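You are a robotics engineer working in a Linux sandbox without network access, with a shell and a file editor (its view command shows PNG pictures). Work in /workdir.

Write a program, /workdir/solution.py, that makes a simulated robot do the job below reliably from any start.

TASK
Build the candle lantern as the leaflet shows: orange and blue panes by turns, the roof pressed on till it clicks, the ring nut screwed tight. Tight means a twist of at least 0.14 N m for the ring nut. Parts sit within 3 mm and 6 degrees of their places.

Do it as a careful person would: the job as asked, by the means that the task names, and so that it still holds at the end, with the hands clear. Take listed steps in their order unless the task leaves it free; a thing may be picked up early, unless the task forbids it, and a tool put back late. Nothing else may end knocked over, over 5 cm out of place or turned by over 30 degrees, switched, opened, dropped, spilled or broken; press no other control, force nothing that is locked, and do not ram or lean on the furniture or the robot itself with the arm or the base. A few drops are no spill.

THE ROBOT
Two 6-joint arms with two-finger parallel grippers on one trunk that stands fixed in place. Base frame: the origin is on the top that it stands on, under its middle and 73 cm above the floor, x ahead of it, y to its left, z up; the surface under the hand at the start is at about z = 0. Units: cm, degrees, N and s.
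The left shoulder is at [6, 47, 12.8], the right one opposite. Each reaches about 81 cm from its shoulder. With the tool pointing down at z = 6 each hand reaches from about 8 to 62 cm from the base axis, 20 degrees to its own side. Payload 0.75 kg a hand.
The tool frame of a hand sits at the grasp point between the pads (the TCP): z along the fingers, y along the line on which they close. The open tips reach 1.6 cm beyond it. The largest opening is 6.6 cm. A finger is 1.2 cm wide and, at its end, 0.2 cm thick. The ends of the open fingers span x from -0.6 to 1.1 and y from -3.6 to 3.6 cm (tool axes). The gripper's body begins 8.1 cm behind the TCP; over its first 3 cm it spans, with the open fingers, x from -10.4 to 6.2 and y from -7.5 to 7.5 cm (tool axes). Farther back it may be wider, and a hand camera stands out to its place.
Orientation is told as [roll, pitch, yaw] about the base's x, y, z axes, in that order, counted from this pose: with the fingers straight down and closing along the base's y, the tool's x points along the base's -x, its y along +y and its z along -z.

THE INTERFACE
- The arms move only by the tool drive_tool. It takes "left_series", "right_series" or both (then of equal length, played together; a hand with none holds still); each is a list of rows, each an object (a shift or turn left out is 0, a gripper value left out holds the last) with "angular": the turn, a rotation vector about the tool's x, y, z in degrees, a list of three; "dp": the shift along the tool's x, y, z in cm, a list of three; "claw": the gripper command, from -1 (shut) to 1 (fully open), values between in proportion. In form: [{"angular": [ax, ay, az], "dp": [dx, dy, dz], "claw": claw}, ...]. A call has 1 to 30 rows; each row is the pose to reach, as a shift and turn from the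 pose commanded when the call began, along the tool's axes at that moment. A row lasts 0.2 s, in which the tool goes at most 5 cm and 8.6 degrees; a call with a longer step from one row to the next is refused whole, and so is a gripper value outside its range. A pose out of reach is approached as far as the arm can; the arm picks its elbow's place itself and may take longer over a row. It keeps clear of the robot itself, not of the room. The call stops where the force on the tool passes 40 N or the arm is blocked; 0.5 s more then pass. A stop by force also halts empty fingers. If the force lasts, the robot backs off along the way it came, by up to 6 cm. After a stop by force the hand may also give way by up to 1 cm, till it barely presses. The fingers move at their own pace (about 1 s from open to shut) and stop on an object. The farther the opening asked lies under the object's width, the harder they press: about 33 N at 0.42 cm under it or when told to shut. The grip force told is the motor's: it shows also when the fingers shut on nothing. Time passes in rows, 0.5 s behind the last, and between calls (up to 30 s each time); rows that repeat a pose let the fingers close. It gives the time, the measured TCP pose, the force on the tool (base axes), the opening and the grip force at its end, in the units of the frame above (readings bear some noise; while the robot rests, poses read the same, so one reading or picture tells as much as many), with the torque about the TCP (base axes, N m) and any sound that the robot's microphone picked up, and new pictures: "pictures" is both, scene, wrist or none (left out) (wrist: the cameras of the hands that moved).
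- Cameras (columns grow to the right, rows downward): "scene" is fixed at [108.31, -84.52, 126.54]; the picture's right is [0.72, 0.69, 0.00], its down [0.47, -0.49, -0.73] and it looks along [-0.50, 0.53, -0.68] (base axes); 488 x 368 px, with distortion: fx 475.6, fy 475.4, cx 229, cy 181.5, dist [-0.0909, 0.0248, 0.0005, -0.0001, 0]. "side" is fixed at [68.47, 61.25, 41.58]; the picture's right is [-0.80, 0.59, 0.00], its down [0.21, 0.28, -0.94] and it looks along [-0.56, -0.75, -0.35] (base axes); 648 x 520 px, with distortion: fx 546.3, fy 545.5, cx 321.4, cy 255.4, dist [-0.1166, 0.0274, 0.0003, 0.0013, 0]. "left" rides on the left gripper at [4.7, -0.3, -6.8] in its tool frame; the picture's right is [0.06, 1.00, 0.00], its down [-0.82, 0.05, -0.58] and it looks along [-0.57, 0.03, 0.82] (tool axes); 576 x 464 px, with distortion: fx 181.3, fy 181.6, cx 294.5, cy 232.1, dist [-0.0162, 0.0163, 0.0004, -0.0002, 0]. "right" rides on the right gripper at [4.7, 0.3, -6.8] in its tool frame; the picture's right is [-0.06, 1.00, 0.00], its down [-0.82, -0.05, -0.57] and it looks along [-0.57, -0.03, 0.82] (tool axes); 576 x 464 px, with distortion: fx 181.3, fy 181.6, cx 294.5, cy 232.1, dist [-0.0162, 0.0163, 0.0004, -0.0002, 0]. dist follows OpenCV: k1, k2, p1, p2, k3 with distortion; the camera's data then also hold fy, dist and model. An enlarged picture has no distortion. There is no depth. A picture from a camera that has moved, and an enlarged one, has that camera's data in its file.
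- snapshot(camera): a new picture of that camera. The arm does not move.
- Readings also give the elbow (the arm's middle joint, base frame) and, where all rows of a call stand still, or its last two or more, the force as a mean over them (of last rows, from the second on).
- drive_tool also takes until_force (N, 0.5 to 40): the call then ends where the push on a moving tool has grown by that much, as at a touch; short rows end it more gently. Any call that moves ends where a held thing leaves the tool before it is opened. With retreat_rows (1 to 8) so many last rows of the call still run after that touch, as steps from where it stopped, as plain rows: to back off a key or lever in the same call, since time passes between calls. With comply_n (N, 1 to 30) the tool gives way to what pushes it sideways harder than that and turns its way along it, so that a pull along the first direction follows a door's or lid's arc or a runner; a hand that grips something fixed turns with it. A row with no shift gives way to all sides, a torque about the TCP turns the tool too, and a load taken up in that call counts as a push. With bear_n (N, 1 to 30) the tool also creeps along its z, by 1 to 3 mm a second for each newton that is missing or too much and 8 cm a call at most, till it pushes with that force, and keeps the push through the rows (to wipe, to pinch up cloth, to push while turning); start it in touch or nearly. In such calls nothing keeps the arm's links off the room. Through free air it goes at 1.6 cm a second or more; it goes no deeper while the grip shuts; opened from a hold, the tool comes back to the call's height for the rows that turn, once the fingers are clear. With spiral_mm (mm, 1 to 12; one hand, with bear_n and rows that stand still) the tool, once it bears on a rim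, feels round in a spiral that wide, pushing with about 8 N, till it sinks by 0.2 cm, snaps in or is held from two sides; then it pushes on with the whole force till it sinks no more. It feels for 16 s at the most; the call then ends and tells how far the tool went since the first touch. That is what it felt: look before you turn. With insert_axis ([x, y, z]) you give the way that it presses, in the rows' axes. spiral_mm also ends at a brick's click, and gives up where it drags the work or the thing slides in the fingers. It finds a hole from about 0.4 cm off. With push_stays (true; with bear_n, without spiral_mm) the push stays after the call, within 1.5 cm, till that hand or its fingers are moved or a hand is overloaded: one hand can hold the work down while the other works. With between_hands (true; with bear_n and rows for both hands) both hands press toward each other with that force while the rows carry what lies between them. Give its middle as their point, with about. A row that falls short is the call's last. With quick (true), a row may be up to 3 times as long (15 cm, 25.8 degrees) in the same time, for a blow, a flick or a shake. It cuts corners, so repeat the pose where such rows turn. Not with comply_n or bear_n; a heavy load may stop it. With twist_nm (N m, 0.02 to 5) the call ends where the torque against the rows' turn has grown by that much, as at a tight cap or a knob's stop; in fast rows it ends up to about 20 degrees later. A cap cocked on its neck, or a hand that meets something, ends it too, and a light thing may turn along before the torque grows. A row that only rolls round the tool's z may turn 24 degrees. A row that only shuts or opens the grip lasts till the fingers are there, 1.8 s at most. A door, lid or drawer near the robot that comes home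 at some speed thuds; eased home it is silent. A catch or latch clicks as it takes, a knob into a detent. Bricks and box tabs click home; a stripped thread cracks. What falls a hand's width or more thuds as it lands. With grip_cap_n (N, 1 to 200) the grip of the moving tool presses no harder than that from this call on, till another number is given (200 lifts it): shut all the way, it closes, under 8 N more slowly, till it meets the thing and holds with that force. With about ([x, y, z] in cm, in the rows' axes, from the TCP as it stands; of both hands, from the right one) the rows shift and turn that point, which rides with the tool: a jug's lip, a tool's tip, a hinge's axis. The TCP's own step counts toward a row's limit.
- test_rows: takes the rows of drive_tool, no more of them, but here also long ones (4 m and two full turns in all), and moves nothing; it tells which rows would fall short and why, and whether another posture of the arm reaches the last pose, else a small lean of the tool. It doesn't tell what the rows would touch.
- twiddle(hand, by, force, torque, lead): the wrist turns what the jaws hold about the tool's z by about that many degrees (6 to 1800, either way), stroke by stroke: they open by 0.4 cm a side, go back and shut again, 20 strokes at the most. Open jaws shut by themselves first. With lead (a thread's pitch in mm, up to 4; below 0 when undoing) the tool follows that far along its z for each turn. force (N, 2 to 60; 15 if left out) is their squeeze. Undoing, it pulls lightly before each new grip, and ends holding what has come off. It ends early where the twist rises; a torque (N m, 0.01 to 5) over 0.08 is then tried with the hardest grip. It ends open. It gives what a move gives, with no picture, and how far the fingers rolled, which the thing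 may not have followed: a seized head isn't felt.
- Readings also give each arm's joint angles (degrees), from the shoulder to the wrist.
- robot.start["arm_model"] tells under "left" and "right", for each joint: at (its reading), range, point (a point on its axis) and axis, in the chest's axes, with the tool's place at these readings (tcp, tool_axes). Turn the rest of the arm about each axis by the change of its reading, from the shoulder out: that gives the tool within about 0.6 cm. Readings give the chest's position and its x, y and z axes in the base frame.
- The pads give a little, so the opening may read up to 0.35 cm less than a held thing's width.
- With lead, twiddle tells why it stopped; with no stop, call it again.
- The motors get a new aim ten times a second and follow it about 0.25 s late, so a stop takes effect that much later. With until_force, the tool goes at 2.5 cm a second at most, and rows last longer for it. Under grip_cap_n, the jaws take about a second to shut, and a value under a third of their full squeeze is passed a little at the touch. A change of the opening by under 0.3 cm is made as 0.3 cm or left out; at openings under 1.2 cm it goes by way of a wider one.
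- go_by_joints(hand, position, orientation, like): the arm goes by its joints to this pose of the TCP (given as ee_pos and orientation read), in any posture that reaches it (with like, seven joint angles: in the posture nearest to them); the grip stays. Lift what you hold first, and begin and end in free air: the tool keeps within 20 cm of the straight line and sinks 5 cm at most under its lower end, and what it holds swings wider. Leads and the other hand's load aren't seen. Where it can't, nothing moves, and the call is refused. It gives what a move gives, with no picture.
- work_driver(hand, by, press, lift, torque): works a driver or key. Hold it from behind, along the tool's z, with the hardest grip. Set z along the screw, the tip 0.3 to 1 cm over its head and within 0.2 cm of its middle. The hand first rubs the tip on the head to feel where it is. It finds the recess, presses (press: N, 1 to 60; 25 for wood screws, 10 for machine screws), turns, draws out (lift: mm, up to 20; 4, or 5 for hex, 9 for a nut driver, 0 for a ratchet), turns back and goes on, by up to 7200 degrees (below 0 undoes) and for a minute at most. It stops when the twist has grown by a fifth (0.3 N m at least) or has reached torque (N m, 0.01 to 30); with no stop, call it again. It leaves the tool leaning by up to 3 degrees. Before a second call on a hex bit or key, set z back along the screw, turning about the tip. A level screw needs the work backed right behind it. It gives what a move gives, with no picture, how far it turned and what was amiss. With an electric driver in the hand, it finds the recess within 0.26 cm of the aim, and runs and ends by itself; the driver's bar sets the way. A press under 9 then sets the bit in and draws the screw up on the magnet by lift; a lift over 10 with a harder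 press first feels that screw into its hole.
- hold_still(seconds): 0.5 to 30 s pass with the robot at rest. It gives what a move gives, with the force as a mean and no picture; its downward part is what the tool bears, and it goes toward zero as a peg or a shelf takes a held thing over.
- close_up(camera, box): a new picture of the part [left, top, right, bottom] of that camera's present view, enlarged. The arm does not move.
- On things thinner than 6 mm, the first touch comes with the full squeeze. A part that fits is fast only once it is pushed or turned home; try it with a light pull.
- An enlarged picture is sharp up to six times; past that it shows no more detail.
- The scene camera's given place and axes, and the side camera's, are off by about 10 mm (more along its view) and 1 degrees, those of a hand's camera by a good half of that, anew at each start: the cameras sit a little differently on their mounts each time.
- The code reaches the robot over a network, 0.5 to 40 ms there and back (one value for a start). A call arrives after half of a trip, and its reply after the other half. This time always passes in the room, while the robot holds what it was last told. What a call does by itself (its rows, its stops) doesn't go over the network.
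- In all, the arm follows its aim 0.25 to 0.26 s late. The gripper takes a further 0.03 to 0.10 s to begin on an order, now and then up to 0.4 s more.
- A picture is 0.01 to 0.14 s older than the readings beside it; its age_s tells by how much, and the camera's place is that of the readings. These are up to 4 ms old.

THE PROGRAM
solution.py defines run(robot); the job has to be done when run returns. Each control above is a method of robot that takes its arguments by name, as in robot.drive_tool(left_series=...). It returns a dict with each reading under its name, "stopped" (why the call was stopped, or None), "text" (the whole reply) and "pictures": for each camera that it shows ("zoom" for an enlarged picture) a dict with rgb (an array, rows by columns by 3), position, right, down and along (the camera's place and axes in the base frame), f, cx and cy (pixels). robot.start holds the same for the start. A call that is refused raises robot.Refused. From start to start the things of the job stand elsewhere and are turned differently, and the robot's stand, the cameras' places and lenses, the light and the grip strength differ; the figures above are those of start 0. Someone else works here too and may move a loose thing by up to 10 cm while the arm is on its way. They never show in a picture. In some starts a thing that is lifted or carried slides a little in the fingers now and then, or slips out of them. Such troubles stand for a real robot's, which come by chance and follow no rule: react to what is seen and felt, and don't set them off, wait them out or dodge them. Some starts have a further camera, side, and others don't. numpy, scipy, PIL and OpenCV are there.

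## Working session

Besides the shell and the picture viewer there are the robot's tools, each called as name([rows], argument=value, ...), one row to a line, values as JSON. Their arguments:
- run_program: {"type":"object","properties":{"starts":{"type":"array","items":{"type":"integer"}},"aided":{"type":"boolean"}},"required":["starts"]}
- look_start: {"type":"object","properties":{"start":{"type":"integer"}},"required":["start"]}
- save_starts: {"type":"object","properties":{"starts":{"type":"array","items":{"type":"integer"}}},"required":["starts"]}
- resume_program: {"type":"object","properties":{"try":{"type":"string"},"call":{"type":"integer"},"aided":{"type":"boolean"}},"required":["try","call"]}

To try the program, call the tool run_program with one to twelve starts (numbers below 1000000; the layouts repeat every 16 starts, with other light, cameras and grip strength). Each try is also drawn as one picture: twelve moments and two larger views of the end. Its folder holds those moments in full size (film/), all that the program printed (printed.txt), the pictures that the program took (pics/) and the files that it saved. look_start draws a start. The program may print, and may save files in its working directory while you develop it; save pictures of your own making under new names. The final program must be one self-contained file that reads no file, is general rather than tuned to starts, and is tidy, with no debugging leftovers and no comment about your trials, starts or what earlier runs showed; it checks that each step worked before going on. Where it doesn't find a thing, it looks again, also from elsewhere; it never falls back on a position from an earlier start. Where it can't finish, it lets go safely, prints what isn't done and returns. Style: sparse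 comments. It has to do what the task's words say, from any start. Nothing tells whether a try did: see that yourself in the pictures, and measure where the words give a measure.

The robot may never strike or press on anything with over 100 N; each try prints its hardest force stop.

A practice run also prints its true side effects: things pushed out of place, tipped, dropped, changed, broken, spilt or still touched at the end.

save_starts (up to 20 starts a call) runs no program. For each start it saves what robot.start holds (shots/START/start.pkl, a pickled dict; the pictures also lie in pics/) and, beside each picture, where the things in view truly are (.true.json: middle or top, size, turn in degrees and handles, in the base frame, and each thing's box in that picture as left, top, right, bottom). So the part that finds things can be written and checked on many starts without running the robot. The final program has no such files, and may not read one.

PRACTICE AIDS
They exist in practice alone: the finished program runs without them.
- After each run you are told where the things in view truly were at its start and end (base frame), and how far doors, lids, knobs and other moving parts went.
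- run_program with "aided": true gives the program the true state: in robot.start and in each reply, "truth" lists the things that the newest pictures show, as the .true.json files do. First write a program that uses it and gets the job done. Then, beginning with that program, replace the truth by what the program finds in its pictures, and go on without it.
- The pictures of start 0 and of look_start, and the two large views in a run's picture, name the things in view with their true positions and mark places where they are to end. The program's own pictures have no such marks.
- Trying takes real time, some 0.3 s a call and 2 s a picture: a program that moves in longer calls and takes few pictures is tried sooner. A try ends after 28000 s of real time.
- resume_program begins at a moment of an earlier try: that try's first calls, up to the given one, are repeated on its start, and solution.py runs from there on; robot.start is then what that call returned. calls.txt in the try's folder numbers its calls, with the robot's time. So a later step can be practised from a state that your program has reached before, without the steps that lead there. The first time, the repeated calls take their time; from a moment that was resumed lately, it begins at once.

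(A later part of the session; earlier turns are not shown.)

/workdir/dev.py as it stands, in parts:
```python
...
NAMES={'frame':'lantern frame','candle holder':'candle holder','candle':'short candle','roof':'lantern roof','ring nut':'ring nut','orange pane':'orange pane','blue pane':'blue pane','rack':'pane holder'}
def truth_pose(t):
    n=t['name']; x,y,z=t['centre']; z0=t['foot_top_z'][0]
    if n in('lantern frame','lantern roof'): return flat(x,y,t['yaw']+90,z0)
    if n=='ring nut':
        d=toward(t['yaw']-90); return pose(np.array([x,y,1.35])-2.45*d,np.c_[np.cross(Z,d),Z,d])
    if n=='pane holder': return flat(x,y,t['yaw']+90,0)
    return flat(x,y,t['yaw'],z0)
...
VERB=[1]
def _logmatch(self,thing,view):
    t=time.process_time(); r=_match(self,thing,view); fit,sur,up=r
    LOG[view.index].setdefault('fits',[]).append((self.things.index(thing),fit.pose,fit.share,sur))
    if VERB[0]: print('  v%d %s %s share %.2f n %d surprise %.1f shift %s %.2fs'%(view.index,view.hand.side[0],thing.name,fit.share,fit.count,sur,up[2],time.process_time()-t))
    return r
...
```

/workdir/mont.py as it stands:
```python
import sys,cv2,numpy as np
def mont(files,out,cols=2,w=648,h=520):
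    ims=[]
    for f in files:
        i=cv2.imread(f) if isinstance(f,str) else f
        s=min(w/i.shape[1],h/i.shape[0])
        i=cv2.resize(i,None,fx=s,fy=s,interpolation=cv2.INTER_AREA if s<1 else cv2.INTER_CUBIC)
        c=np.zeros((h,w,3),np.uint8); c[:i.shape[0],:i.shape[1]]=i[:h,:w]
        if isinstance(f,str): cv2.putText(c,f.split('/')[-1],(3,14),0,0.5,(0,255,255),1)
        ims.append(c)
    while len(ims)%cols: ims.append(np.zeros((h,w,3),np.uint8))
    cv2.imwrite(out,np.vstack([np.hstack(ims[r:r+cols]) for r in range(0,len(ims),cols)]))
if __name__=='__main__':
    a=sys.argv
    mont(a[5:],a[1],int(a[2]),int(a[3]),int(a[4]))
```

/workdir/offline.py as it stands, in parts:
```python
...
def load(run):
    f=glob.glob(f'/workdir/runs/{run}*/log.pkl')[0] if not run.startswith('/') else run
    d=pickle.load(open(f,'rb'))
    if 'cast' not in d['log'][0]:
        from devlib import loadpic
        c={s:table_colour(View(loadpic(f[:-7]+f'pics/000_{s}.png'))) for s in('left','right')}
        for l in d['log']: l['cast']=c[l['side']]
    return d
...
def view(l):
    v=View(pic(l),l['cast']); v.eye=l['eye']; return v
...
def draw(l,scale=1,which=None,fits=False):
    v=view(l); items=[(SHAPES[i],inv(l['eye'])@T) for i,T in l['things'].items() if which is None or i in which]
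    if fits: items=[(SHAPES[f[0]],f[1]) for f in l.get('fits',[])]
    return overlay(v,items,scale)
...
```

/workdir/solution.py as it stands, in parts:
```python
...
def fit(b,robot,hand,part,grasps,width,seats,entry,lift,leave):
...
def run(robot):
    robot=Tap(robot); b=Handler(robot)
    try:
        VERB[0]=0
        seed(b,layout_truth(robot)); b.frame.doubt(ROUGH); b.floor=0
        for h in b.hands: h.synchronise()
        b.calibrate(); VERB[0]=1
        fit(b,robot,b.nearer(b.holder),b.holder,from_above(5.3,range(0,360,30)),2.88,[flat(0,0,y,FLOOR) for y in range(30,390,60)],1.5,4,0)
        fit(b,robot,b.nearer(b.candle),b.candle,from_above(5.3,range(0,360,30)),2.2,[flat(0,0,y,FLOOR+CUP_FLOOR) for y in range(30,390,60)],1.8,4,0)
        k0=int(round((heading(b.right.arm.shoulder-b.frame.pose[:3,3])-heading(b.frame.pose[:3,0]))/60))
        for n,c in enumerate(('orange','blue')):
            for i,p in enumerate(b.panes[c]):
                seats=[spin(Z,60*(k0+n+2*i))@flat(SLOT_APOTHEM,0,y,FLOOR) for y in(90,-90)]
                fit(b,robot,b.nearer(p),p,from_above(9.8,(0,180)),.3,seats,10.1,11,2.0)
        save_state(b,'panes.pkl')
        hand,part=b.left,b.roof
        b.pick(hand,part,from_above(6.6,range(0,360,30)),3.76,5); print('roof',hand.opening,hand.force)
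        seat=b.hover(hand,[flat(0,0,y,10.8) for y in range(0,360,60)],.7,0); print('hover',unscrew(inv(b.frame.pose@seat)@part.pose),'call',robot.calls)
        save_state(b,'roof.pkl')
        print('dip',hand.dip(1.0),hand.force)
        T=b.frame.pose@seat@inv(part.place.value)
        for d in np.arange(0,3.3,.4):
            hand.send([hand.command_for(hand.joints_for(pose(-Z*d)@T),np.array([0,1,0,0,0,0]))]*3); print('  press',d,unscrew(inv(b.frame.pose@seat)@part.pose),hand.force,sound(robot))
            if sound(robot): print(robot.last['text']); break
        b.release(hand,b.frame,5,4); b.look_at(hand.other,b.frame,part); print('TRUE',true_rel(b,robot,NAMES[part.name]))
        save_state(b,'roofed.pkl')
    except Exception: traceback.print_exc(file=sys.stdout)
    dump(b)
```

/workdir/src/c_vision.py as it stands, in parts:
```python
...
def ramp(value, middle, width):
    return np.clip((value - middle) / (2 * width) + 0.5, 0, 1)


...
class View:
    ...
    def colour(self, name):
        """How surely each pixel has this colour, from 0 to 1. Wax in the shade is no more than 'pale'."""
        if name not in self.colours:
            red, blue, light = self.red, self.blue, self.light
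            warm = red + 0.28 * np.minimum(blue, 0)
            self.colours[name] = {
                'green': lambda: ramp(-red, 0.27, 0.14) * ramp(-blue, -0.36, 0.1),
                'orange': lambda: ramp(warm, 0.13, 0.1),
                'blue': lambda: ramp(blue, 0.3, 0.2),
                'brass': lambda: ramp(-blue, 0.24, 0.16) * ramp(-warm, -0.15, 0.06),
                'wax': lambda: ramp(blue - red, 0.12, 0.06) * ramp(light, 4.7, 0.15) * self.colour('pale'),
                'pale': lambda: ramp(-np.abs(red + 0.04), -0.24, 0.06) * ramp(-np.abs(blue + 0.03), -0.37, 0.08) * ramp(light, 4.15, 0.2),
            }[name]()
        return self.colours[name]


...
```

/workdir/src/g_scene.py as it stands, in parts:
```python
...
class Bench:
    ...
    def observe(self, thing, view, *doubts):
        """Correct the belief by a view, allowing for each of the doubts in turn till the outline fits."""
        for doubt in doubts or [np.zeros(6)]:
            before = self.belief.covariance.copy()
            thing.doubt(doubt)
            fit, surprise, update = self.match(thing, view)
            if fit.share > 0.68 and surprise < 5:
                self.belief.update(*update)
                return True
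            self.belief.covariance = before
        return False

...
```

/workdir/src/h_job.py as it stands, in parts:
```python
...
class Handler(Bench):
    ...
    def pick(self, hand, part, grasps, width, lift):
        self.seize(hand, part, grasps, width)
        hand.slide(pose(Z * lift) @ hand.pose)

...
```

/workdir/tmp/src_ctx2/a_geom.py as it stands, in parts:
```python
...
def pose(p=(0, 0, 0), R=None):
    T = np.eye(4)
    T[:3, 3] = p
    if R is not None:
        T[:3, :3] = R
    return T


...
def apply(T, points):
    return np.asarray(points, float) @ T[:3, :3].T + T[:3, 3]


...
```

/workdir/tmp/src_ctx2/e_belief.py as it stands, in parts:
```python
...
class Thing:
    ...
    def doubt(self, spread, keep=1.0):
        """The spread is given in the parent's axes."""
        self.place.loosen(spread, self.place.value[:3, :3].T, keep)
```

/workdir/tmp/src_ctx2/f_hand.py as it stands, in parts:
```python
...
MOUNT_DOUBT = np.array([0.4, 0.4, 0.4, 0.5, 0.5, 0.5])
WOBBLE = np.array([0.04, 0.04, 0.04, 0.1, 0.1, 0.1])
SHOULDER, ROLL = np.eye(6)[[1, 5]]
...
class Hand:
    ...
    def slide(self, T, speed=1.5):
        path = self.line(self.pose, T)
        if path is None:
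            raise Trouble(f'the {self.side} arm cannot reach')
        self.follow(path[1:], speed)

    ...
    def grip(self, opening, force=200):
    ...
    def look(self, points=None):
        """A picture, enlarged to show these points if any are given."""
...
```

run_program(starts=[3], aided=true)

```text
start 3: the program ran to its end; ended at 248 s after 152 calls; force stops 0; side effects: none; picture: runs/013_start3/film.png
truly, at the start (base frame, cm): lantern frame middle [23.5, -7.3, 5.8], turned -1.0 degrees; candle holder middle [9.4, -12.5, 2.6], turned 0.0 degrees; short candle middle [31.2, 7.0, 2.9], turned -57.0 degrees; orange pane middle [18.4, -39.7, 5.6], turned 163.0 degrees; orange pane middle [19.6, -35.9, 5.6], turned 163.0 degrees; orange pane middle [20.7, -32.1, 5.6], turned 163.0 degrees; blue pane middle [24.7, 17.7, 5.6], turned -167.0 degrees; blue pane middle [23.8, 21.6, 5.6], turned -167.0 degrees; blue pane middle [22.9, 25.5, 5.6], turned -167.0 degrees; lantern roof middle [4.5, 15.5, 4.2], turned 179.0 degrees; ring nut middle [15.4, -24.4, 1.4], turned -23.0 degrees; pane holder middle [23.8, 21.5, 1.3], turned 103.0 degrees; pane holder middle [19.6, -35.8, 1.3], turned 73.0 degrees
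truly, at the end (base frame, cm): lantern frame middle [18.3, -3.4, 5.8], turned -3.0 degrees; candle holder middle [18.3, -3.4, 4.0], turned 58.0 degrees; short candle middle [18.3, -3.4, 7.7], turned -5.0 degrees; orange pane middle [17.9, -9.1, 6.4], turned 177.0 degrees; orange pane middle [19.5, -36.0, 5.6], turned 163.0 degrees; orange pane middle [20.7, -32.2, 5.6], turned 163.0 degrees; blue pane middle [24.7, 17.7, 5.6], turned -167.0 degrees; blue pane middle [23.8, 21.6, 5.6], turned -167.0 degrees; blue pane middle [22.9, 25.5, 5.6], turned -167.0 degrees; lantern roof middle [4.5, 15.5, 4.2], turned 179.0 degrees; ring nut middle [15.4, -24.4, 1.4], turned -23.0 degrees; pane holder middle [19.5, -35.9, 1.3], turned 73.0 degrees; pane holder middle [23.8, 21.5, 1.3], turned 103.0 degrees
7 20.9] []
  v27 r frame share 0.80 n 525 surprise 5.4 shift [ 0.27 -0.08  0.12 -0.1  -0.06 -0.01] 0.09s
  v27 r candle share 0.90 n 29 surprise 2.4 shift [ 0.11  0.04  0.38 -0.05  0.09 -0.01] 0.05s
TRUE [([0.0, 0.0], [4.8, 10.6], 0)]
  v28 r frame share 1.00 n 414 surprise 1.1 shift [-0.05  0.03 -0.06  0.01  0.01  0.1 ] 0.06s
  v29 r frame share 0.99 n 377 surprise 0.7 shift [ 0.27 -0.23  0.01 -0.   -0.03 -1.71] 0.06s
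  v30 r orange pane share 0.83 n 87 surprise 1.3 shift [-0.14  0.38 -0.   -0.16  0.08 -0.45] 0.03s
orange pane opening 0.19 call 135
  v31 l frame share 0.99 n 309 surprise 0.7 shift [ 0.02  0.03 -0.02 -0.09 -0.09  0.09] 0.06s
  v31 l orange pane share 1.00 n 87 surprise 1.0 shift [ 0.32 -0.01 -0.01 -0.53 -0.   -0.35] 0.03s
  v32 r frame share 1.00 n 362 surprise 3.3 shift [-0.22 -0.   -0.11  0.04  0.24 -0.15] 0.03s
  v32 r orange pane share 0.93 n 59 surprise 1.9 shift [-0.05 -0.1   0.03 -0.35 -0.13 -0.17] 0.03s
hover [-0.03 -0.01 10.37  0.15  0.05 -0.13] held [   0.19   -0.03   -0.05   -0.59   -0.54 -179.19] call 142
dip 0.8752534203238369 [-0.4  0.2  1. ]
down [ 0.02 -0.1   2.01 -0.14 -0.03 -0.04] [-0.5  3.4  1.9] []
  v33 l frame share 1.00 n 435 surprise 2.8 shift [ 0.26 -0.01 -0.07  0.05 -0.15  0.26] 0.07s
  v33 l orange pane share 1.00 n 19 surprise 0.3 shift [-0.   -0.   -0.08  0.    0.07 -0.04] 0.03s
TRUE [([-0.4, -5.7], [1.4, 11.4], 0)]
  v34 r orange pane share 0.57 n 87 surprise 1.3 shift [ 0.4   0.3  -0.02  0.03  0.04 -0.91] 0.03s
  v34 r orange pane share 0.38 n 45 surprise 3.0 shift [ 0.87 -3.09 -0.01 -0.54 -0.15  4.57] 0.04s
Traceback (most recent call last):
  File "solution.py", line 29, in run
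    fit(b,robot,b.nearer(p),p,from_above(9.8,(0,180)),.3,seats,10.1,11,2.0)
    ~~~^^^^^^^^^^^^^^^^^^^^^^^^^^^^^^^^^^^^^^^^^^^^^^^^^^^^^^^^^^^^^^^^^^^^
  File "solution.py", line 5, in fit
    b.pick(hand,part,grasps,width,lift); print(part.name,'opening',hand.opening,'call',robot.calls)
    ~~~~~~^^^^^^^^^^^^^^^^^^^^^^^^^^^^^
  File "/workdir/src/h_job.py", line 62, in pick
    self.seize(hand, part, grasps, width)
    ~~~~~~~~~~^^^^^^^^^^^^^^^^^^^^^^^^^^^
  File "/workdir/src/h_job.py", line 52, in seize
    self.approach(hand, part, grasps, min(width + (1.8 if width < 1 else 2.2), OPEN))
    ~~~~~~~~~~~~~^^^^^^^^^^^^^^^^^^^^^^^^^^^^^^^^^^^^^^^^^^^^^^^^^^^^^^^^^^^^^^^^^^^^
  File "/workdir/src/h_job.py", line 45, in approach
    raise Trouble(f'the {thing.name} is not where it was')
dev.Trouble: the orange pane is not where it was
```

```bash
cd /workdir && head -36 runs/013_start3/printed.txt | cut -c1-150; cat > tmp/c.py <<'E'
import sys; sys.path.insert(0,'/workdir')
from offline import *
L=load(sys.argv[1])['log']; ims=[]
for i in map(int,sys.argv[3:]):
    v=view(L[i]); ims+=[v.rgb[...,::-1].copy(),draw(L[i],fits=True),(np.dstack([v.colour(sys.argv[2])]*3)*255).astype(np.uint8)]
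mont(ims,'tmp/m.png',3,576,464)
E
python tmp/c.py 013 orange 30 34
```

```text
  v14 r candle holder share 0.96 n 137 surprise 0.7 shift [-0.08 -0.21  0.02  0.   -0.08 -0.57] 0.03s
candle holder opening 2.85 call 45
  v15 l frame share 0.97 n 449 surprise 0.5 shift [ 0.02  0.09 -0.02 -0.03 -0.04 -0.55] 0.07s
  v15 l candle holder share 0.78 n 65 surprise 0.6 shift [ 0.08  0.   -0.15  0.34 -0.25  0.17] 0.04s
  v16 r frame share 1.00 n 386 surprise 4.2 shift [ 0.02 -0.09  0.17 -0.05 -0.01  0.49] 0.05s
  v16 r candle holder share 0.83 n 81 surprise 1.3 shift [-0.06  0.05 -0.    0.01 -0.39 -0.77] 0.03s
  v17 l frame share 0.88 n 570 surprise 2.0 shift [ 0.06 -0.   -0.04  0.03 -0.15  0.19] 0.07s
  v17 l candle holder share 0.91 n 58 surprise 1.1 shift [ 0.04  0.06  0.01  0.04 -0.2  -0.01] 0.02s
  v18 r frame share 0.98 n 523 surprise 2.3 shift [-0.07  0.01 -0.06 -0.02  0.12 -0.04] 0.04s
  v18 r candle holder share 0.92 n 37 surprise 0.5 shift [ 0.01  0.    0.01  0.07  0.07 -0.09] 0.02s
hover [ 0.01  0.    1.91  0.02 -0.51 -0.1 ] held [-0.03  0.02 -0.02 -0.2  -0.56 30.91] call 55
dip 1.0085504786674324 [ 0.   0.1 -0.7]
down [-0.05 -0.03 -0.   -0.06  0.25 -0.06] [ 0.3 -0.9  7.7] []
  press 0.5 [ 0.   -0.03 -0.01] [-1.2 -3.8 12.1] []
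  press 1.0 [ 0.08  0.03 -0.13] [-4.1 -6.3 17.3] []
  press 1.5 [ 0.19  0.06 -0.3 ] [-2.7 -7.3 21.1] []
  v19 l frame share 0.91 n 658 surprise 1.7 shift [ 0.07  0.02  0.03  0.02 -0.08  0.16] 0.10s
  v19 l candle holder share 0.95 n 61 surprise 0.4 shift [-0.    0.02 -0.08 -0.04 -0.01  0.  ] 0.04s
TRUE [([0.0, 0.1], [1.4, 6.6], 0)]
  v20 r frame share 1.00 n 454 surprise 1.2 shift [-0.12 -0.03  0.01  0.01  0.19 -0.11] 0.08s
  v21 r frame share 0.99 n 382 surprise 0.4 shift [-0.    0.    0.01  0.06 -0.01 -0.26] 0.07s
  v22 l candle share 0.98 n 111 surprise 1.1 shift [ 0.33 -0.1  -0.02 -0.18 -0.03  1.04] 0.04s
candle opening 2.01 call 88
  v23 r frame share 0.98 n 345 surprise 0.9 shift [-0.02  0.05 -0.04  0.08 -0.04 -0.11] 0.05s
  v23 r candle share 1.00 n 49 surprise 0.5 shift [-0.05  0.09 -0.14  0.62 -0.09  0.17] 0.03s
  v24 l frame share 0.97 n 364 surprise 3.9 shift [-0.06 -0.04  0.19 -0.03  0.2   0.08] 0.03s
  v24 l candle share 1.00 n 44 surprise 0.8 shift [ 0.04 -0.14  0.   -1.2  -0.41 -0.07] 0.03s
  v25 r frame share 1.00 n 443 surprise 1.5 shift [ 0.09 -0.03  0.03 -0.03 -0.09 -0.13] 0.09s
  v25 r candle share 0.91 n 32 surprise 2.6 shift [0.02 0.08 0.17 0.01 0.16 0.39] 0.03s
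  v26 l frame share 1.00 n 446 surprise 3.3 shift [-0.03  0.02 -0.1   0.03 -0.05  0.09] 0.03s
  v26 l candle share 0.97 n 33 surprise 0.5 shift [ 0.   -0.02 -0.   -0.35 -0.09  0.14] 0.04s
hover [ 0.01  0.02  2.24 -0.39 -0.13  0.03] held [  0.    -0.01  -0.05   0.64  -0.67 -60.71] call 103
dip 0.9616486657458836 [-0.1  2.5 -0.3]
down [ 0.08 -0.01  0.04 -0.03 -0.18  0.06] [ 0.3 -4.   1.2] []
  press 0.5 [ 0.08 -0.06  0.04] [-1.2  0.9 10.9] []
  press 1.0 [ 0.11 -0.22  0.03] [ 0.6  0.4 16.4] []
```

View /workdir/tmp/m.png

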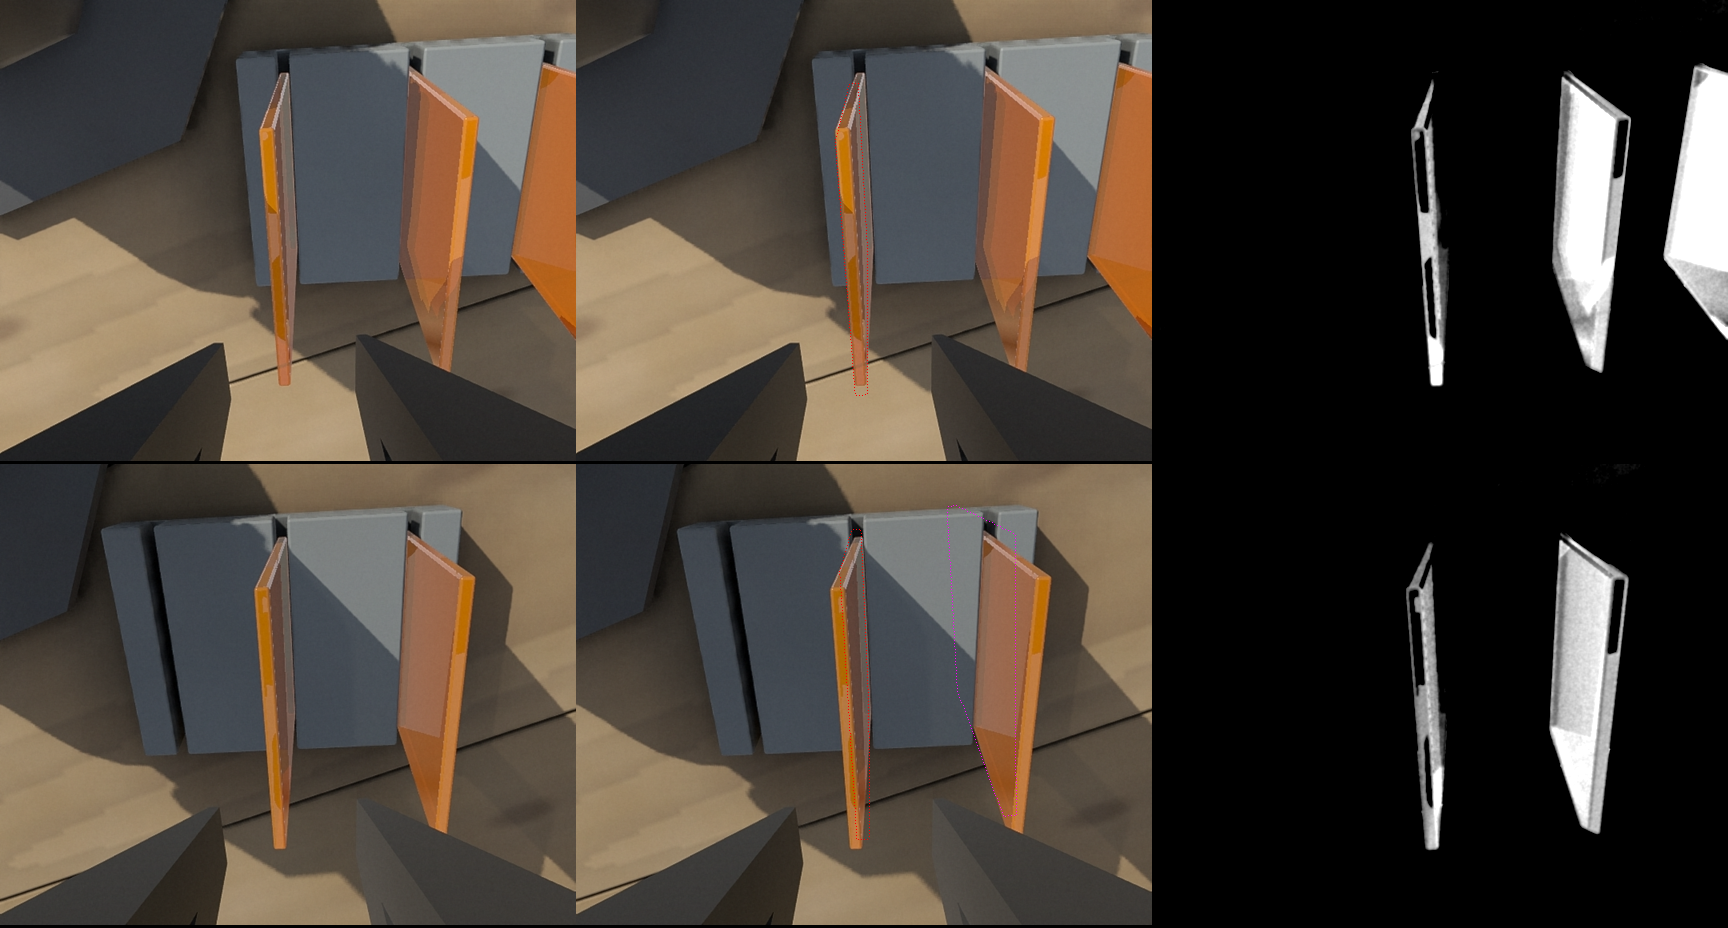

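```bash
cd /workdir && python - <<'E'
s=open('src/c_vision.py').read()
s=s.replace("'orange': lambda: ramp(warm, 0.13, 0.1),","'orange': lambda: np.maximum(ramp(warm + 0.2 * np.clip(blue, 0, 0.2), 0.11, 0.08), ramp(red, 0.3, 0.06)),")
open('src/c_vision.py','w').write(s)
s=open('src/f_hand.py').read()
s=s.replace("WOBBLE = np.array([0.04, 0.04, 0.04, 0.1, 0.1, 0.1])","WOBBLE = np.array([0.06, 0.06, 0.06, 0.14, 0.14, 0.14])")
open('src/f_hand.py','w').write(s)
s=open('src/e_belief.py').read()
s=s.replace('''        """The spread is given in the parent's axes."""
''','''        """The spread is given in the parent's axes. Panes lean a little in their slots."""
        spread = np.maximum(spread, np.array([0, 0, 0, 0.7, 0.7, 0]) * (self.shape is PANE and any(spread)))
''')
open('src/e_belief.py','w').write(s)
s=open('src/g_scene.py').read()
s=s.replace("surprise < 5:","surprise < 6:")
open('src/g_scene.py','w').write(s)
E
cat > tmp/c.py <<'E'
import sys; sys.path.insert(0,'/workdir')
from offline import *
ims=[]
def add(l):
    v=view(l); ims.append(v.rgb[...,::-1].copy()); ims.append((np.dstack([v.colour('blue'),v.colour('brass'),v.colour('orange')])*255).astype(np.uint8))
L=load('013')['log']
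for i in (30,34,31,32): add(L[i])
for r in (0,2,5,6,9,12,13,15):
    L=load(f'011_start{r}')['log']
    c=[l for l in L if l.get('target') in (3,4,5)]
    if c: add(c[-1])
mont(ims,'tmp/m.png',6,300,242)
E
python tmp/c.py
```

```text
(no output)
```

View /workdir/tmp/m.png

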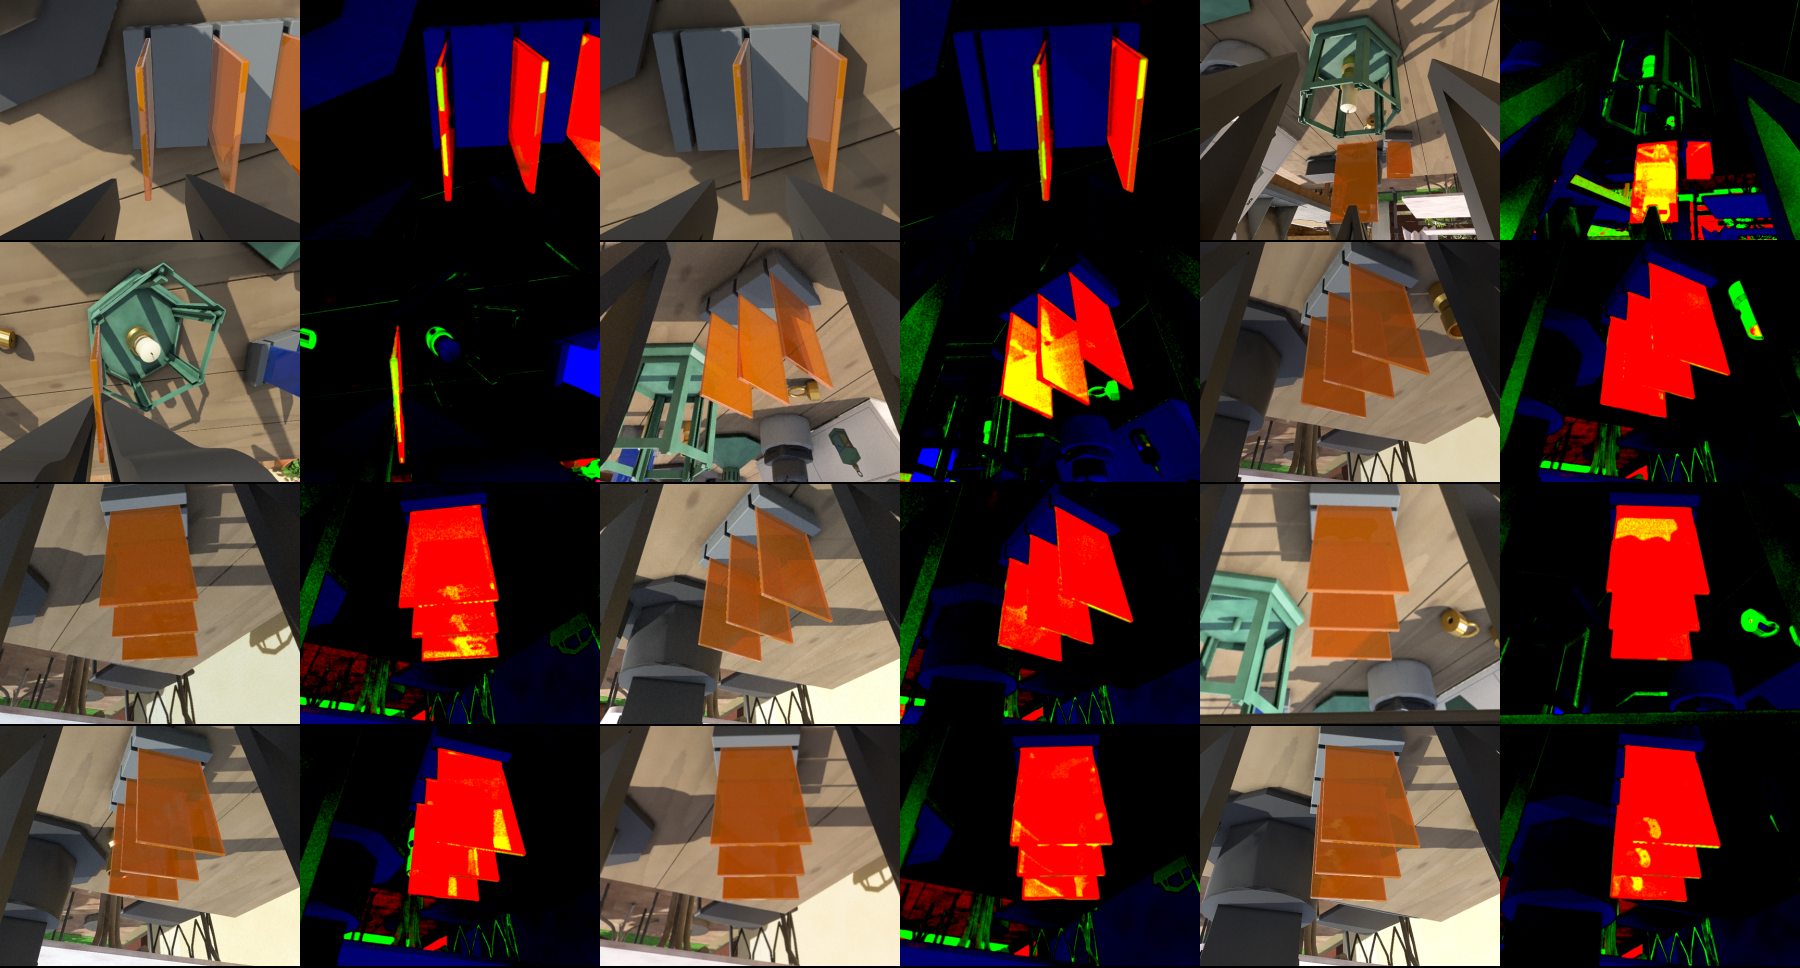

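run_program(starts=[3], aided=true)

```text
start 3: the program ran to its end; ended at 92 s after 46 calls; force stops 0; side effects: none; picture: runs/014_start3/film.png
truly, at the start (base frame, cm): lantern frame middle [23.5, -7.3, 5.8], turned -1.0 degrees; candle holder middle [9.4, -12.5, 2.6], turned 0.0 degrees; short candle middle [31.2, 7.0, 2.9], turned -57.0 degrees; orange pane middle [18.4, -39.7, 5.6], turned 163.0 degrees; orange pane middle [19.6, -35.9, 5.6], turned 163.0 degrees; orange pane middle [20.7, -32.1, 5.6], turned 163.0 degrees; blue pane middle [24.7, 17.7, 5.6], turned -167.0 degrees; blue pane middle [23.8, 21.6, 5.6], turned -167.0 degrees; blue pane middle [22.9, 25.5, 5.6], turned -167.0 degrees; lantern roof middle [4.5, 15.5, 4.2], turned 179.0 degrees; ring nut middle [15.4, -24.4, 1.4], turned -23.0 degrees; pane holder middle [23.8, 21.5, 1.3], turned 103.0 degrees; pane holder middle [19.6, -35.8, 1.3], turned 73.0 degrees
truly, at the end (base frame, cm): lantern frame middle [23.5, -7.3, 5.8], turned -1.0 degrees; candle holder middle [-0.3, -14.4, 2.6], turned 0.0 degrees; short candle middle [31.2, 7.0, 2.9], turned -57.0 degrees; orange pane middle [18.4, -39.7, 5.6], turned 163.0 degrees; orange pane middle [19.6, -35.9, 5.6], turned 163.0 degrees; orange pane middle [20.7, -32.1, 5.6], turned 163.0 degrees; blue pane middle [24.7, 17.7, 5.6], turned -167.0 degrees; blue pane middle [23.8, 21.6, 5.6], turned -167.0 degrees; blue pane middle [22.9, 25.5, 5.6], turned -167.0 degrees; lantern roof middle [4.5, 15.5, 4.2], turned 179.0 degrees; ring nut middle [15.4, -24.4, 1.4], turned -23.0 degrees; pane holder middle [23.8, 21.5, 1.3], turned 103.0 degrees; pane holder middle [19.6, -35.8, 1.3], turned 73.0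 degrees; leaflet middle [-16.9, -8.3, 13.3], turned 89.0 degrees
  v14 r candle holder share 0.96 n 136 surprise 0.8 shift [-0.03 -0.19  0.02 -0.03 -0.11 -1.45] 0.03s
Traceback (most recent call last):
  File "solution.py", line 23, in run
    fit(b,robot,b.nearer(b.holder),b.holder,from_above(5.3,range(0,360,30)),2.88,[flat(0,0,y,FLOOR) for y in range(30,390,60)],1.5,4,0)
    ~~~^^^^^^^^^^^^^^^^^^^^^^^^^^^^^^^^^^^^^^^^^^^^^^^^^^^^^^^^^^^^^^^^^^^^^^^^^^^^^^^^^^^^^^^^^^^^^^^^^^^^^^^^^^^^^^^^^^^^^^^^^^^^^^^^
  File "solution.py", line 5, in fit
    b.pick(hand,part,grasps,width,lift); print(part.name,'opening',hand.opening,'call',robot.calls)
    ~~~~~~^^^^^^^^^^^^^^^^^^^^^^^^^^^^^
  File "/workdir/src/h_job.py", line 62, in pick
    self.seize(hand, part, grasps, width)
    ~~~~~~~~~~^^^^^^^^^^^^^^^^^^^^^^^^^^^
  File "/workdir/src/h_job.py", line 55, in seize
    raise Trouble(f'the fingers missed the {part.name}')
dev.Trouble: the fingers missed the candle holder
```

```bash
cd /workdir
python - <<'E'
s=open('solution.py').read()
s=s.replace("""    b.pick(hand,part,grasps,width,lift); print(part.name,'opening',hand.opening,'call',robot.calls)
""","""    try: b.pick(hand,part,grasps,width,lift)
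    except Trouble as e:
        print('TROUBLE',e); hand.slide(pose(Z*9)@hand.pose); hand.grip(OPEN); hand.look(); hand.other.look(); robot.snapshot(camera='scene')
        c=[t for t in robot.truth if t['name']==NAMES[part.name]]; c.sort(key=lambda t:norm(np.subtract(t['centre'],apply(part.pose,part.shape.middle))))
        part.put(None,truth_pose(c[0]),NUDGED); b.pick(hand,part,grasps,width,lift)
    print(part.name,'opening',hand.opening,'call',robot.calls)
""").replace("VERB[0]=1","VERB[0]=2")
open('solution.py','w').write(s)
s=open('dev.py').read()
s=s.replace("    if VERB[0]: print(","    if VERB[0]==1 or VERB[0]==2 and (fit.share<.8 or sur>3.5 or thing.name in('roof','ring nut')): print(")
open('dev.py','w').write(s)
E
```

```text
(no output)
```

run_program(starts=[3,2], aided=true)

```text
start 3: the program ran to its end; ended at 477 s after 302 calls; force stops 0; side effects: none; picture: runs/015_start3/film.png
truly, at the start (base frame, cm): lantern frame middle [23.5, -7.3, 5.8], turned -1.0 degrees; candle holder middle [9.4, -12.5, 2.6], turned 0.0 degrees; short candle middle [31.2, 7.0, 2.9], turned -57.0 degrees; orange pane middle [18.4, -39.7, 5.6], turned 163.0 degrees; orange pane middle [19.6, -35.9, 5.6], turned 163.0 degrees; orange pane middle [20.7, -32.1, 5.6], turned 163.0 degrees; blue pane middle [24.7, 17.7, 5.6], turned -167.0 degrees; blue pane middle [23.8, 21.6, 5.6], turned -167.0 degrees; blue pane middle [22.9, 25.5, 5.6], turned -167.0 degrees; lantern roof middle [4.5, 15.5, 4.2], turned 179.0 degrees; ring nut middle [15.4, -24.4, 1.4], turned -23.0 degrees; pane holder middle [23.8, 21.5, 1.3], turned 103.0 degrees; pane holder middle [19.6, -35.8, 1.3], turned 73.0 degrees
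truly, at the end (base frame, cm): lantern frame middle [18.2, 4.1, 5.8], turned -3.0 degrees; candle holder middle [18.2, 4.2, 4.0], turned 59.0 degrees; short candle middle [18.2, 4.2, 7.7], turned -5.0 degrees; orange pane middle [17.9, -1.6, 6.4], turned 177.0 degrees; orange pane middle [23.3, 6.7, 6.4], turned -63.0 degrees; orange pane middle [13.3, 7.2, 6.4], turned -122.0 degrees; blue pane middle [23.0, 1.0, 6.4], turned 57.0 degrees; blue pane middle [18.4, 9.8, 6.4], turned 177.0 degrees; blue pane middle [13.0, 1.6, 6.4], turned 117.0 degrees; lantern roof middle [18.2, 4.1, 14.9], turned 178.0 degrees; ring nut middle [15.4, -24.4, 1.4], turned -23.0 degrees; pane holder middle [23.7, 21.6, 1.3], turned 103.0 degrees; pane holder middle [19.6, -35.7, 1.3], turned 71.0 degrees; leaflet middle [-16.9, -8.3, 13.3], turned 89.0 degrees
.11 -0.04 10.47  0.11  0.29  0.27] held [ -0.02  -0.03   0.03   0.07  -0.11 180.  ] call 248
dip 0.917046361417917 [-0.3 -0.5  0.5]
down [-0.04 -0.1   1.96 -0.1   0.14  0.14] [-0.1 -0.6  2.1] []
TRUE [([4.7, -3.1], [1.4, 11.4], 0), ([0.1, 5.7], [1.4, 11.4], 0)]
blue pane opening 0.19 call 263
  v55 l frame share 0.88 n 191 surprise 3.5 shift [0.29 0.   0.08 0.21 0.02 0.4 ] 0.05s
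hover [ 0.06  0.06 10.2   0.09 -0.1   0.11] held [   0.12   -0.03   -0.24   -0.78   -0.04 -179.96] call 269
dip 0.8825371402264608 [-0.5  0.7  0.5]
down [ 0.05 -0.02  2.07  0.    0.09 -0.36] [-0.1 -1.9  2.4] []
TRUE [([4.7, -3.1], [1.4, 11.4], 0), ([0.1, 5.7], [1.4, 11.4], 0), ([-5.2, -2.5], [1.4, 11.4], 0)]
STATE panes.pkl call 275
  v57 l roof share 1.00 n 223 surprise 1.2 shift [ 0.14 -0.12  0.07 -0.13 -0.15  0.07] 0.05s
roof 3.72 [ 0.3  0.1 -4.9]
  v58 r roof share 0.97 n 112 surprise 1.8 shift [-0.41 -0.08  0.44 -0.24  0.49  0.1 ] 0.05s
  v59 l frame share 0.00 n 0 surprise 0.0 shift [0. 0. 0. 0. 0. 0.] 0.01s
  v59 l roof share 1.00 n 177 surprise 5.9 shift [ 0.37  0.01 -0.26 -0.1  -0.78 -0.02] 0.05s
hover [ 0.05  0.01  0.95  0.02 -0.32  0.01] call 289
STATE roof.pkl call 289
dip 0.6689342003577501 [-2.5  0.3 11.6]
  press 0.0 [ 0.42 -0.16  0.27 -0.08 -0.53 -0.24] [ 0.3 -5.3 13. ] []
  press 0.4 [ 0.48 -0.14  0.25  0.12 -1.04 -0.22] [-0.5 -5.3 15.2] []
  press 0.8 [ 0.53 -0.13  0.24  0.22 -1.45 -0.2 ] [ 0.7 -4.8 18. ] []
  press 1.2000000000000002 [ 0.58 -0.1   0.23  0.33 -1.85 -0.17] [ 0.6 -3.1 20.7] []
  press 1.6 [ 0.6  -0.12  0.12  0.33 -2.16 -0.15] [-0.2 -1.5 22.9] ['heard: snap']
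clock: 473.6
left_ee_pos: [18.57, 4.29, 17.17]
left_orientation: [2.3, -0.7, -93.1]
left_wrist_force: [-0.2, -1.5, 22.9]
left_mean force: [-1.02, -1.92, 22.41]
left_torque: [0.19, 0.22, -0.03]
left_grip_width: 3.72
left_gripper_force: 31.0
left_joint angles: [74.5, 16.4, 0.0, 78.9, -2.0, 83.3, -18.4]
left_elbow: [9.8, 33.3, 39.89]
right_ee_pos: [6.38, -19.75, 19.56]
right_orientation: [2.4, -14.5, 74.9]
right_wrist_force: [0.1, -0.1, 0.1]
right_mean force: [-0.01, -0.54, 0.3]
right_torque: [-0.05, 0.04, 0.01]
right_grip_width: 6.57
right_gripper_force: 0.1
right_joint angles: [90.3, -25.6, 0.0, 122.3, -1.6, 68.7, 15.4]
right_elbow: [5.99, -54.62, 42.41]
left joints allow a turn about the tool's z of: [150.0, -190.0]
chest position: [0.01, 0.02, 12.79]
chest axes: [[1.0, 0.0, 0.0001], [0.0, 1.0, 0.0], [-0.0001, 0.0, 1.0]]
heard: snap
TRUE [([0.0, 0.0], [10.7, 19.1], 0)]
STATE roofed.pkl call 302

start 2: the program ran to its end; ended at 233 s after 138 calls; force stops 1, the hardest at 42 N; side effects: lamp orange0 is still touched; picture: runs/015_start2/film.png
truly, at the start (base frame, cm): lantern frame middle [22.7, 0.2, 5.8], turned 170.0 degrees; candle holder middle [24.7, -26.3, 2.6], turned -91.0 degrees; short candle middle [27.0, 14.2, 2.9], turned 65.0 degrees; orange pane middle [15.3, -33.9, 5.6], turned 177.0 degrees; orange pane middle [15.5, -29.9, 5.6], turned 177.0 degrees; orange pane middle [15.7, -25.9, 5.6], turned 177.0 degrees; blue pane middle [23.4, 21.4, 5.6], turned 154.0 degrees; blue pane middle [25.1, 25.0, 5.6], turned 154.0 degrees; blue pane middle [26.9, 28.6, 5.6], turned 154.0 degrees; lantern roof middle [4.5, 23.8, 4.2], turned -92.0 degrees; ring nut middle [8.7, -18.4, 1.4], turned -51.0 degrees; pane holder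 middle [25.1, 24.9, 1.3], turned 64.0 degrees; pane holder middle [15.5, -29.8, 1.3], turned 87.0 degrees
truly, at the end (base frame, cm): lantern frame middle [19.3, -3.8, 5.8], turned 163.0 degrees; candle holder middle [19.3, -3.8, 4.0], turned 170.0 degrees; short candle middle [19.3, -3.7, 7.7], turned -78.0 degrees; orange pane middle [17.6, -8.9, 16.6], turned 163.0 degrees; orange pane middle [15.5, -29.9, 5.6], turned 177.0 degrees; orange pane middle [15.7, -25.9, 5.6], turned 177.0 degrees; blue pane middle [23.4, 21.4, 5.6], turned 154.0 degrees; blue pane middle [25.1, 25.0, 5.6], turned 154.0 degrees; blue pane middle [26.9, 28.6, 5.6], turned 154.0 degrees; lantern roof middle [4.5, 23.8, 4.2], turned -92.0 degrees; ring nut middle [8.7, -18.4, 1.4], turned -51.0 degrees; pane holder middle [25.1, 24.9, 1.3], turned 64.0 degrees; pane holder middle [15.5, -29.7, 1.3], turned 87.0 degrees; leaflet middle [-16.4, -4.0, 13.3], turned 90.0 degrees
.03 -0.08 -0.08] 0.11s
TRUE [([0.0, 0.0], [1.4, 6.6], 0)]
candle opening 2.02 call 77
  v21 r candle share 0.34 n 67 surprise 4.7 shift [ 1.38 -0.31  0.07  1.5  10.03  0.07] 0.06s
  v21 r candle share 0.38 n 68 surprise 3.4 shift [ 2.79 -0.12 -0.12 -0.   -3.62 -0.01] 0.05s
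  v22 r candle share 0.61 n 59 surprise 6.0 shift [ 0.26  0.89 -0.25 -4.01 -5.48 -0.25] 0.05s
  v22 r candle share 0.63 n 57 surprise 11.0 shift [ 2.92  1.57  3.42 -7.23 13.12  0.19] 0.04s
  v26 l frame share 0.78 n 391 surprise 6.3 shift [ 0.14 -0.1  -0.22 -0.24  0.16 -0.05] 0.03s
hover [-0.05 -0.01  2.22  0.1   0.04 -0.02] held [ 0.05  0.01 -0.08  0.84  0.13  0.43] call 91
dip 1.6299020058997993 [-0.6  2.6  0.2]
down [-0.03 -0.12  0.07 -0.11  0.01 -0.25] [ 2.  -7.   0.5] []
  press 0.5 [ 0.04 -0.08 -0.23] [ 0.3 -0.9 10.4] []
  press 1.0 [ 0.16 -0.08 -0.23] [-0.6  0.2 15.9] []
  press 1.5 [ 0.32 -0.09 -0.23] [ 0.7  1.  18.1] []
  v27 r frame share 0.79 n 624 surprise 4.4 shift [-0.25  0.06  0.1   0.02  0.04 -0.09] 0.09s
  v27 r candle share 0.60 n 40 surprise 2.3 shift [ 0.02  0.02  1.35 -0.02  0.05 -0.  ] 0.05s
TRUE [([0.0, 0.0], [4.8, 10.6], 0)]
  v28 r frame share 0.99 n 463 surprise 3.8 shift [ 0.46 -0.09 -0.27  0.17 -0.09  0.16] 0.10s
orange pane opening 0.19 call 126
hover [ 0.06  0.06 10.55 -0.09 -0.12 -0.13] held [ -0.01   0.05   0.09   0.77  -0.26 179.66] call 133
dip 0.39078640392617814 [-0.4 -0.2 20.1]
Traceback (most recent call last):
  File "solution.py", line 34, in run
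    fit(b,robot,b.nearer(p),p,from_above(9.8,(0,180)),.3,seats,10.1,11,2.0)
    ~~~^^^^^^^^^^^^^^^^^^^^^^^^^^^^^^^^^^^^^^^^^^^^^^^^^^^^^^^^^^^^^^^^^^^^
  File "solution.py", line 14, in fit
    hand.slide(T,.8); print('down',unscrew(inv(b.frame.pose@seat)@part.pose),hand.force,sound(robot))
    ~~~~~~~~~~^^^^^^
  File "/workdir/src/f_hand.py", line 166, in slide
    self.follow(path[1:], speed)
    ~~~~~~~~~~~^^^^^^^^^^^^^^^^^
  File "/workdir/src/f_hand.py", line 160, in follow
    self.send(commands + commands[-1:])
    ~~~~~~~~~^^^^^^^^^^^^^^^^^^^^^^^^^^
  File "/workdir/dev.py", line 70, in _logsend
    try: return _send(self,commands,**kw)
                ~~~~~^^^^^^^^^^^^^^^^^^^^
  File "/workdir/src/f_hand.py", line 131, in send
    raise Trouble(f"the {self.side} arm was stopped: {reply['stopped']}")
dev.Trouble: the right arm was stopped: stopped in row 7 (right hand): the force on the tool passed its limit at 42 N (the readings are from after the stop); the commanded pose is now the measured one
```

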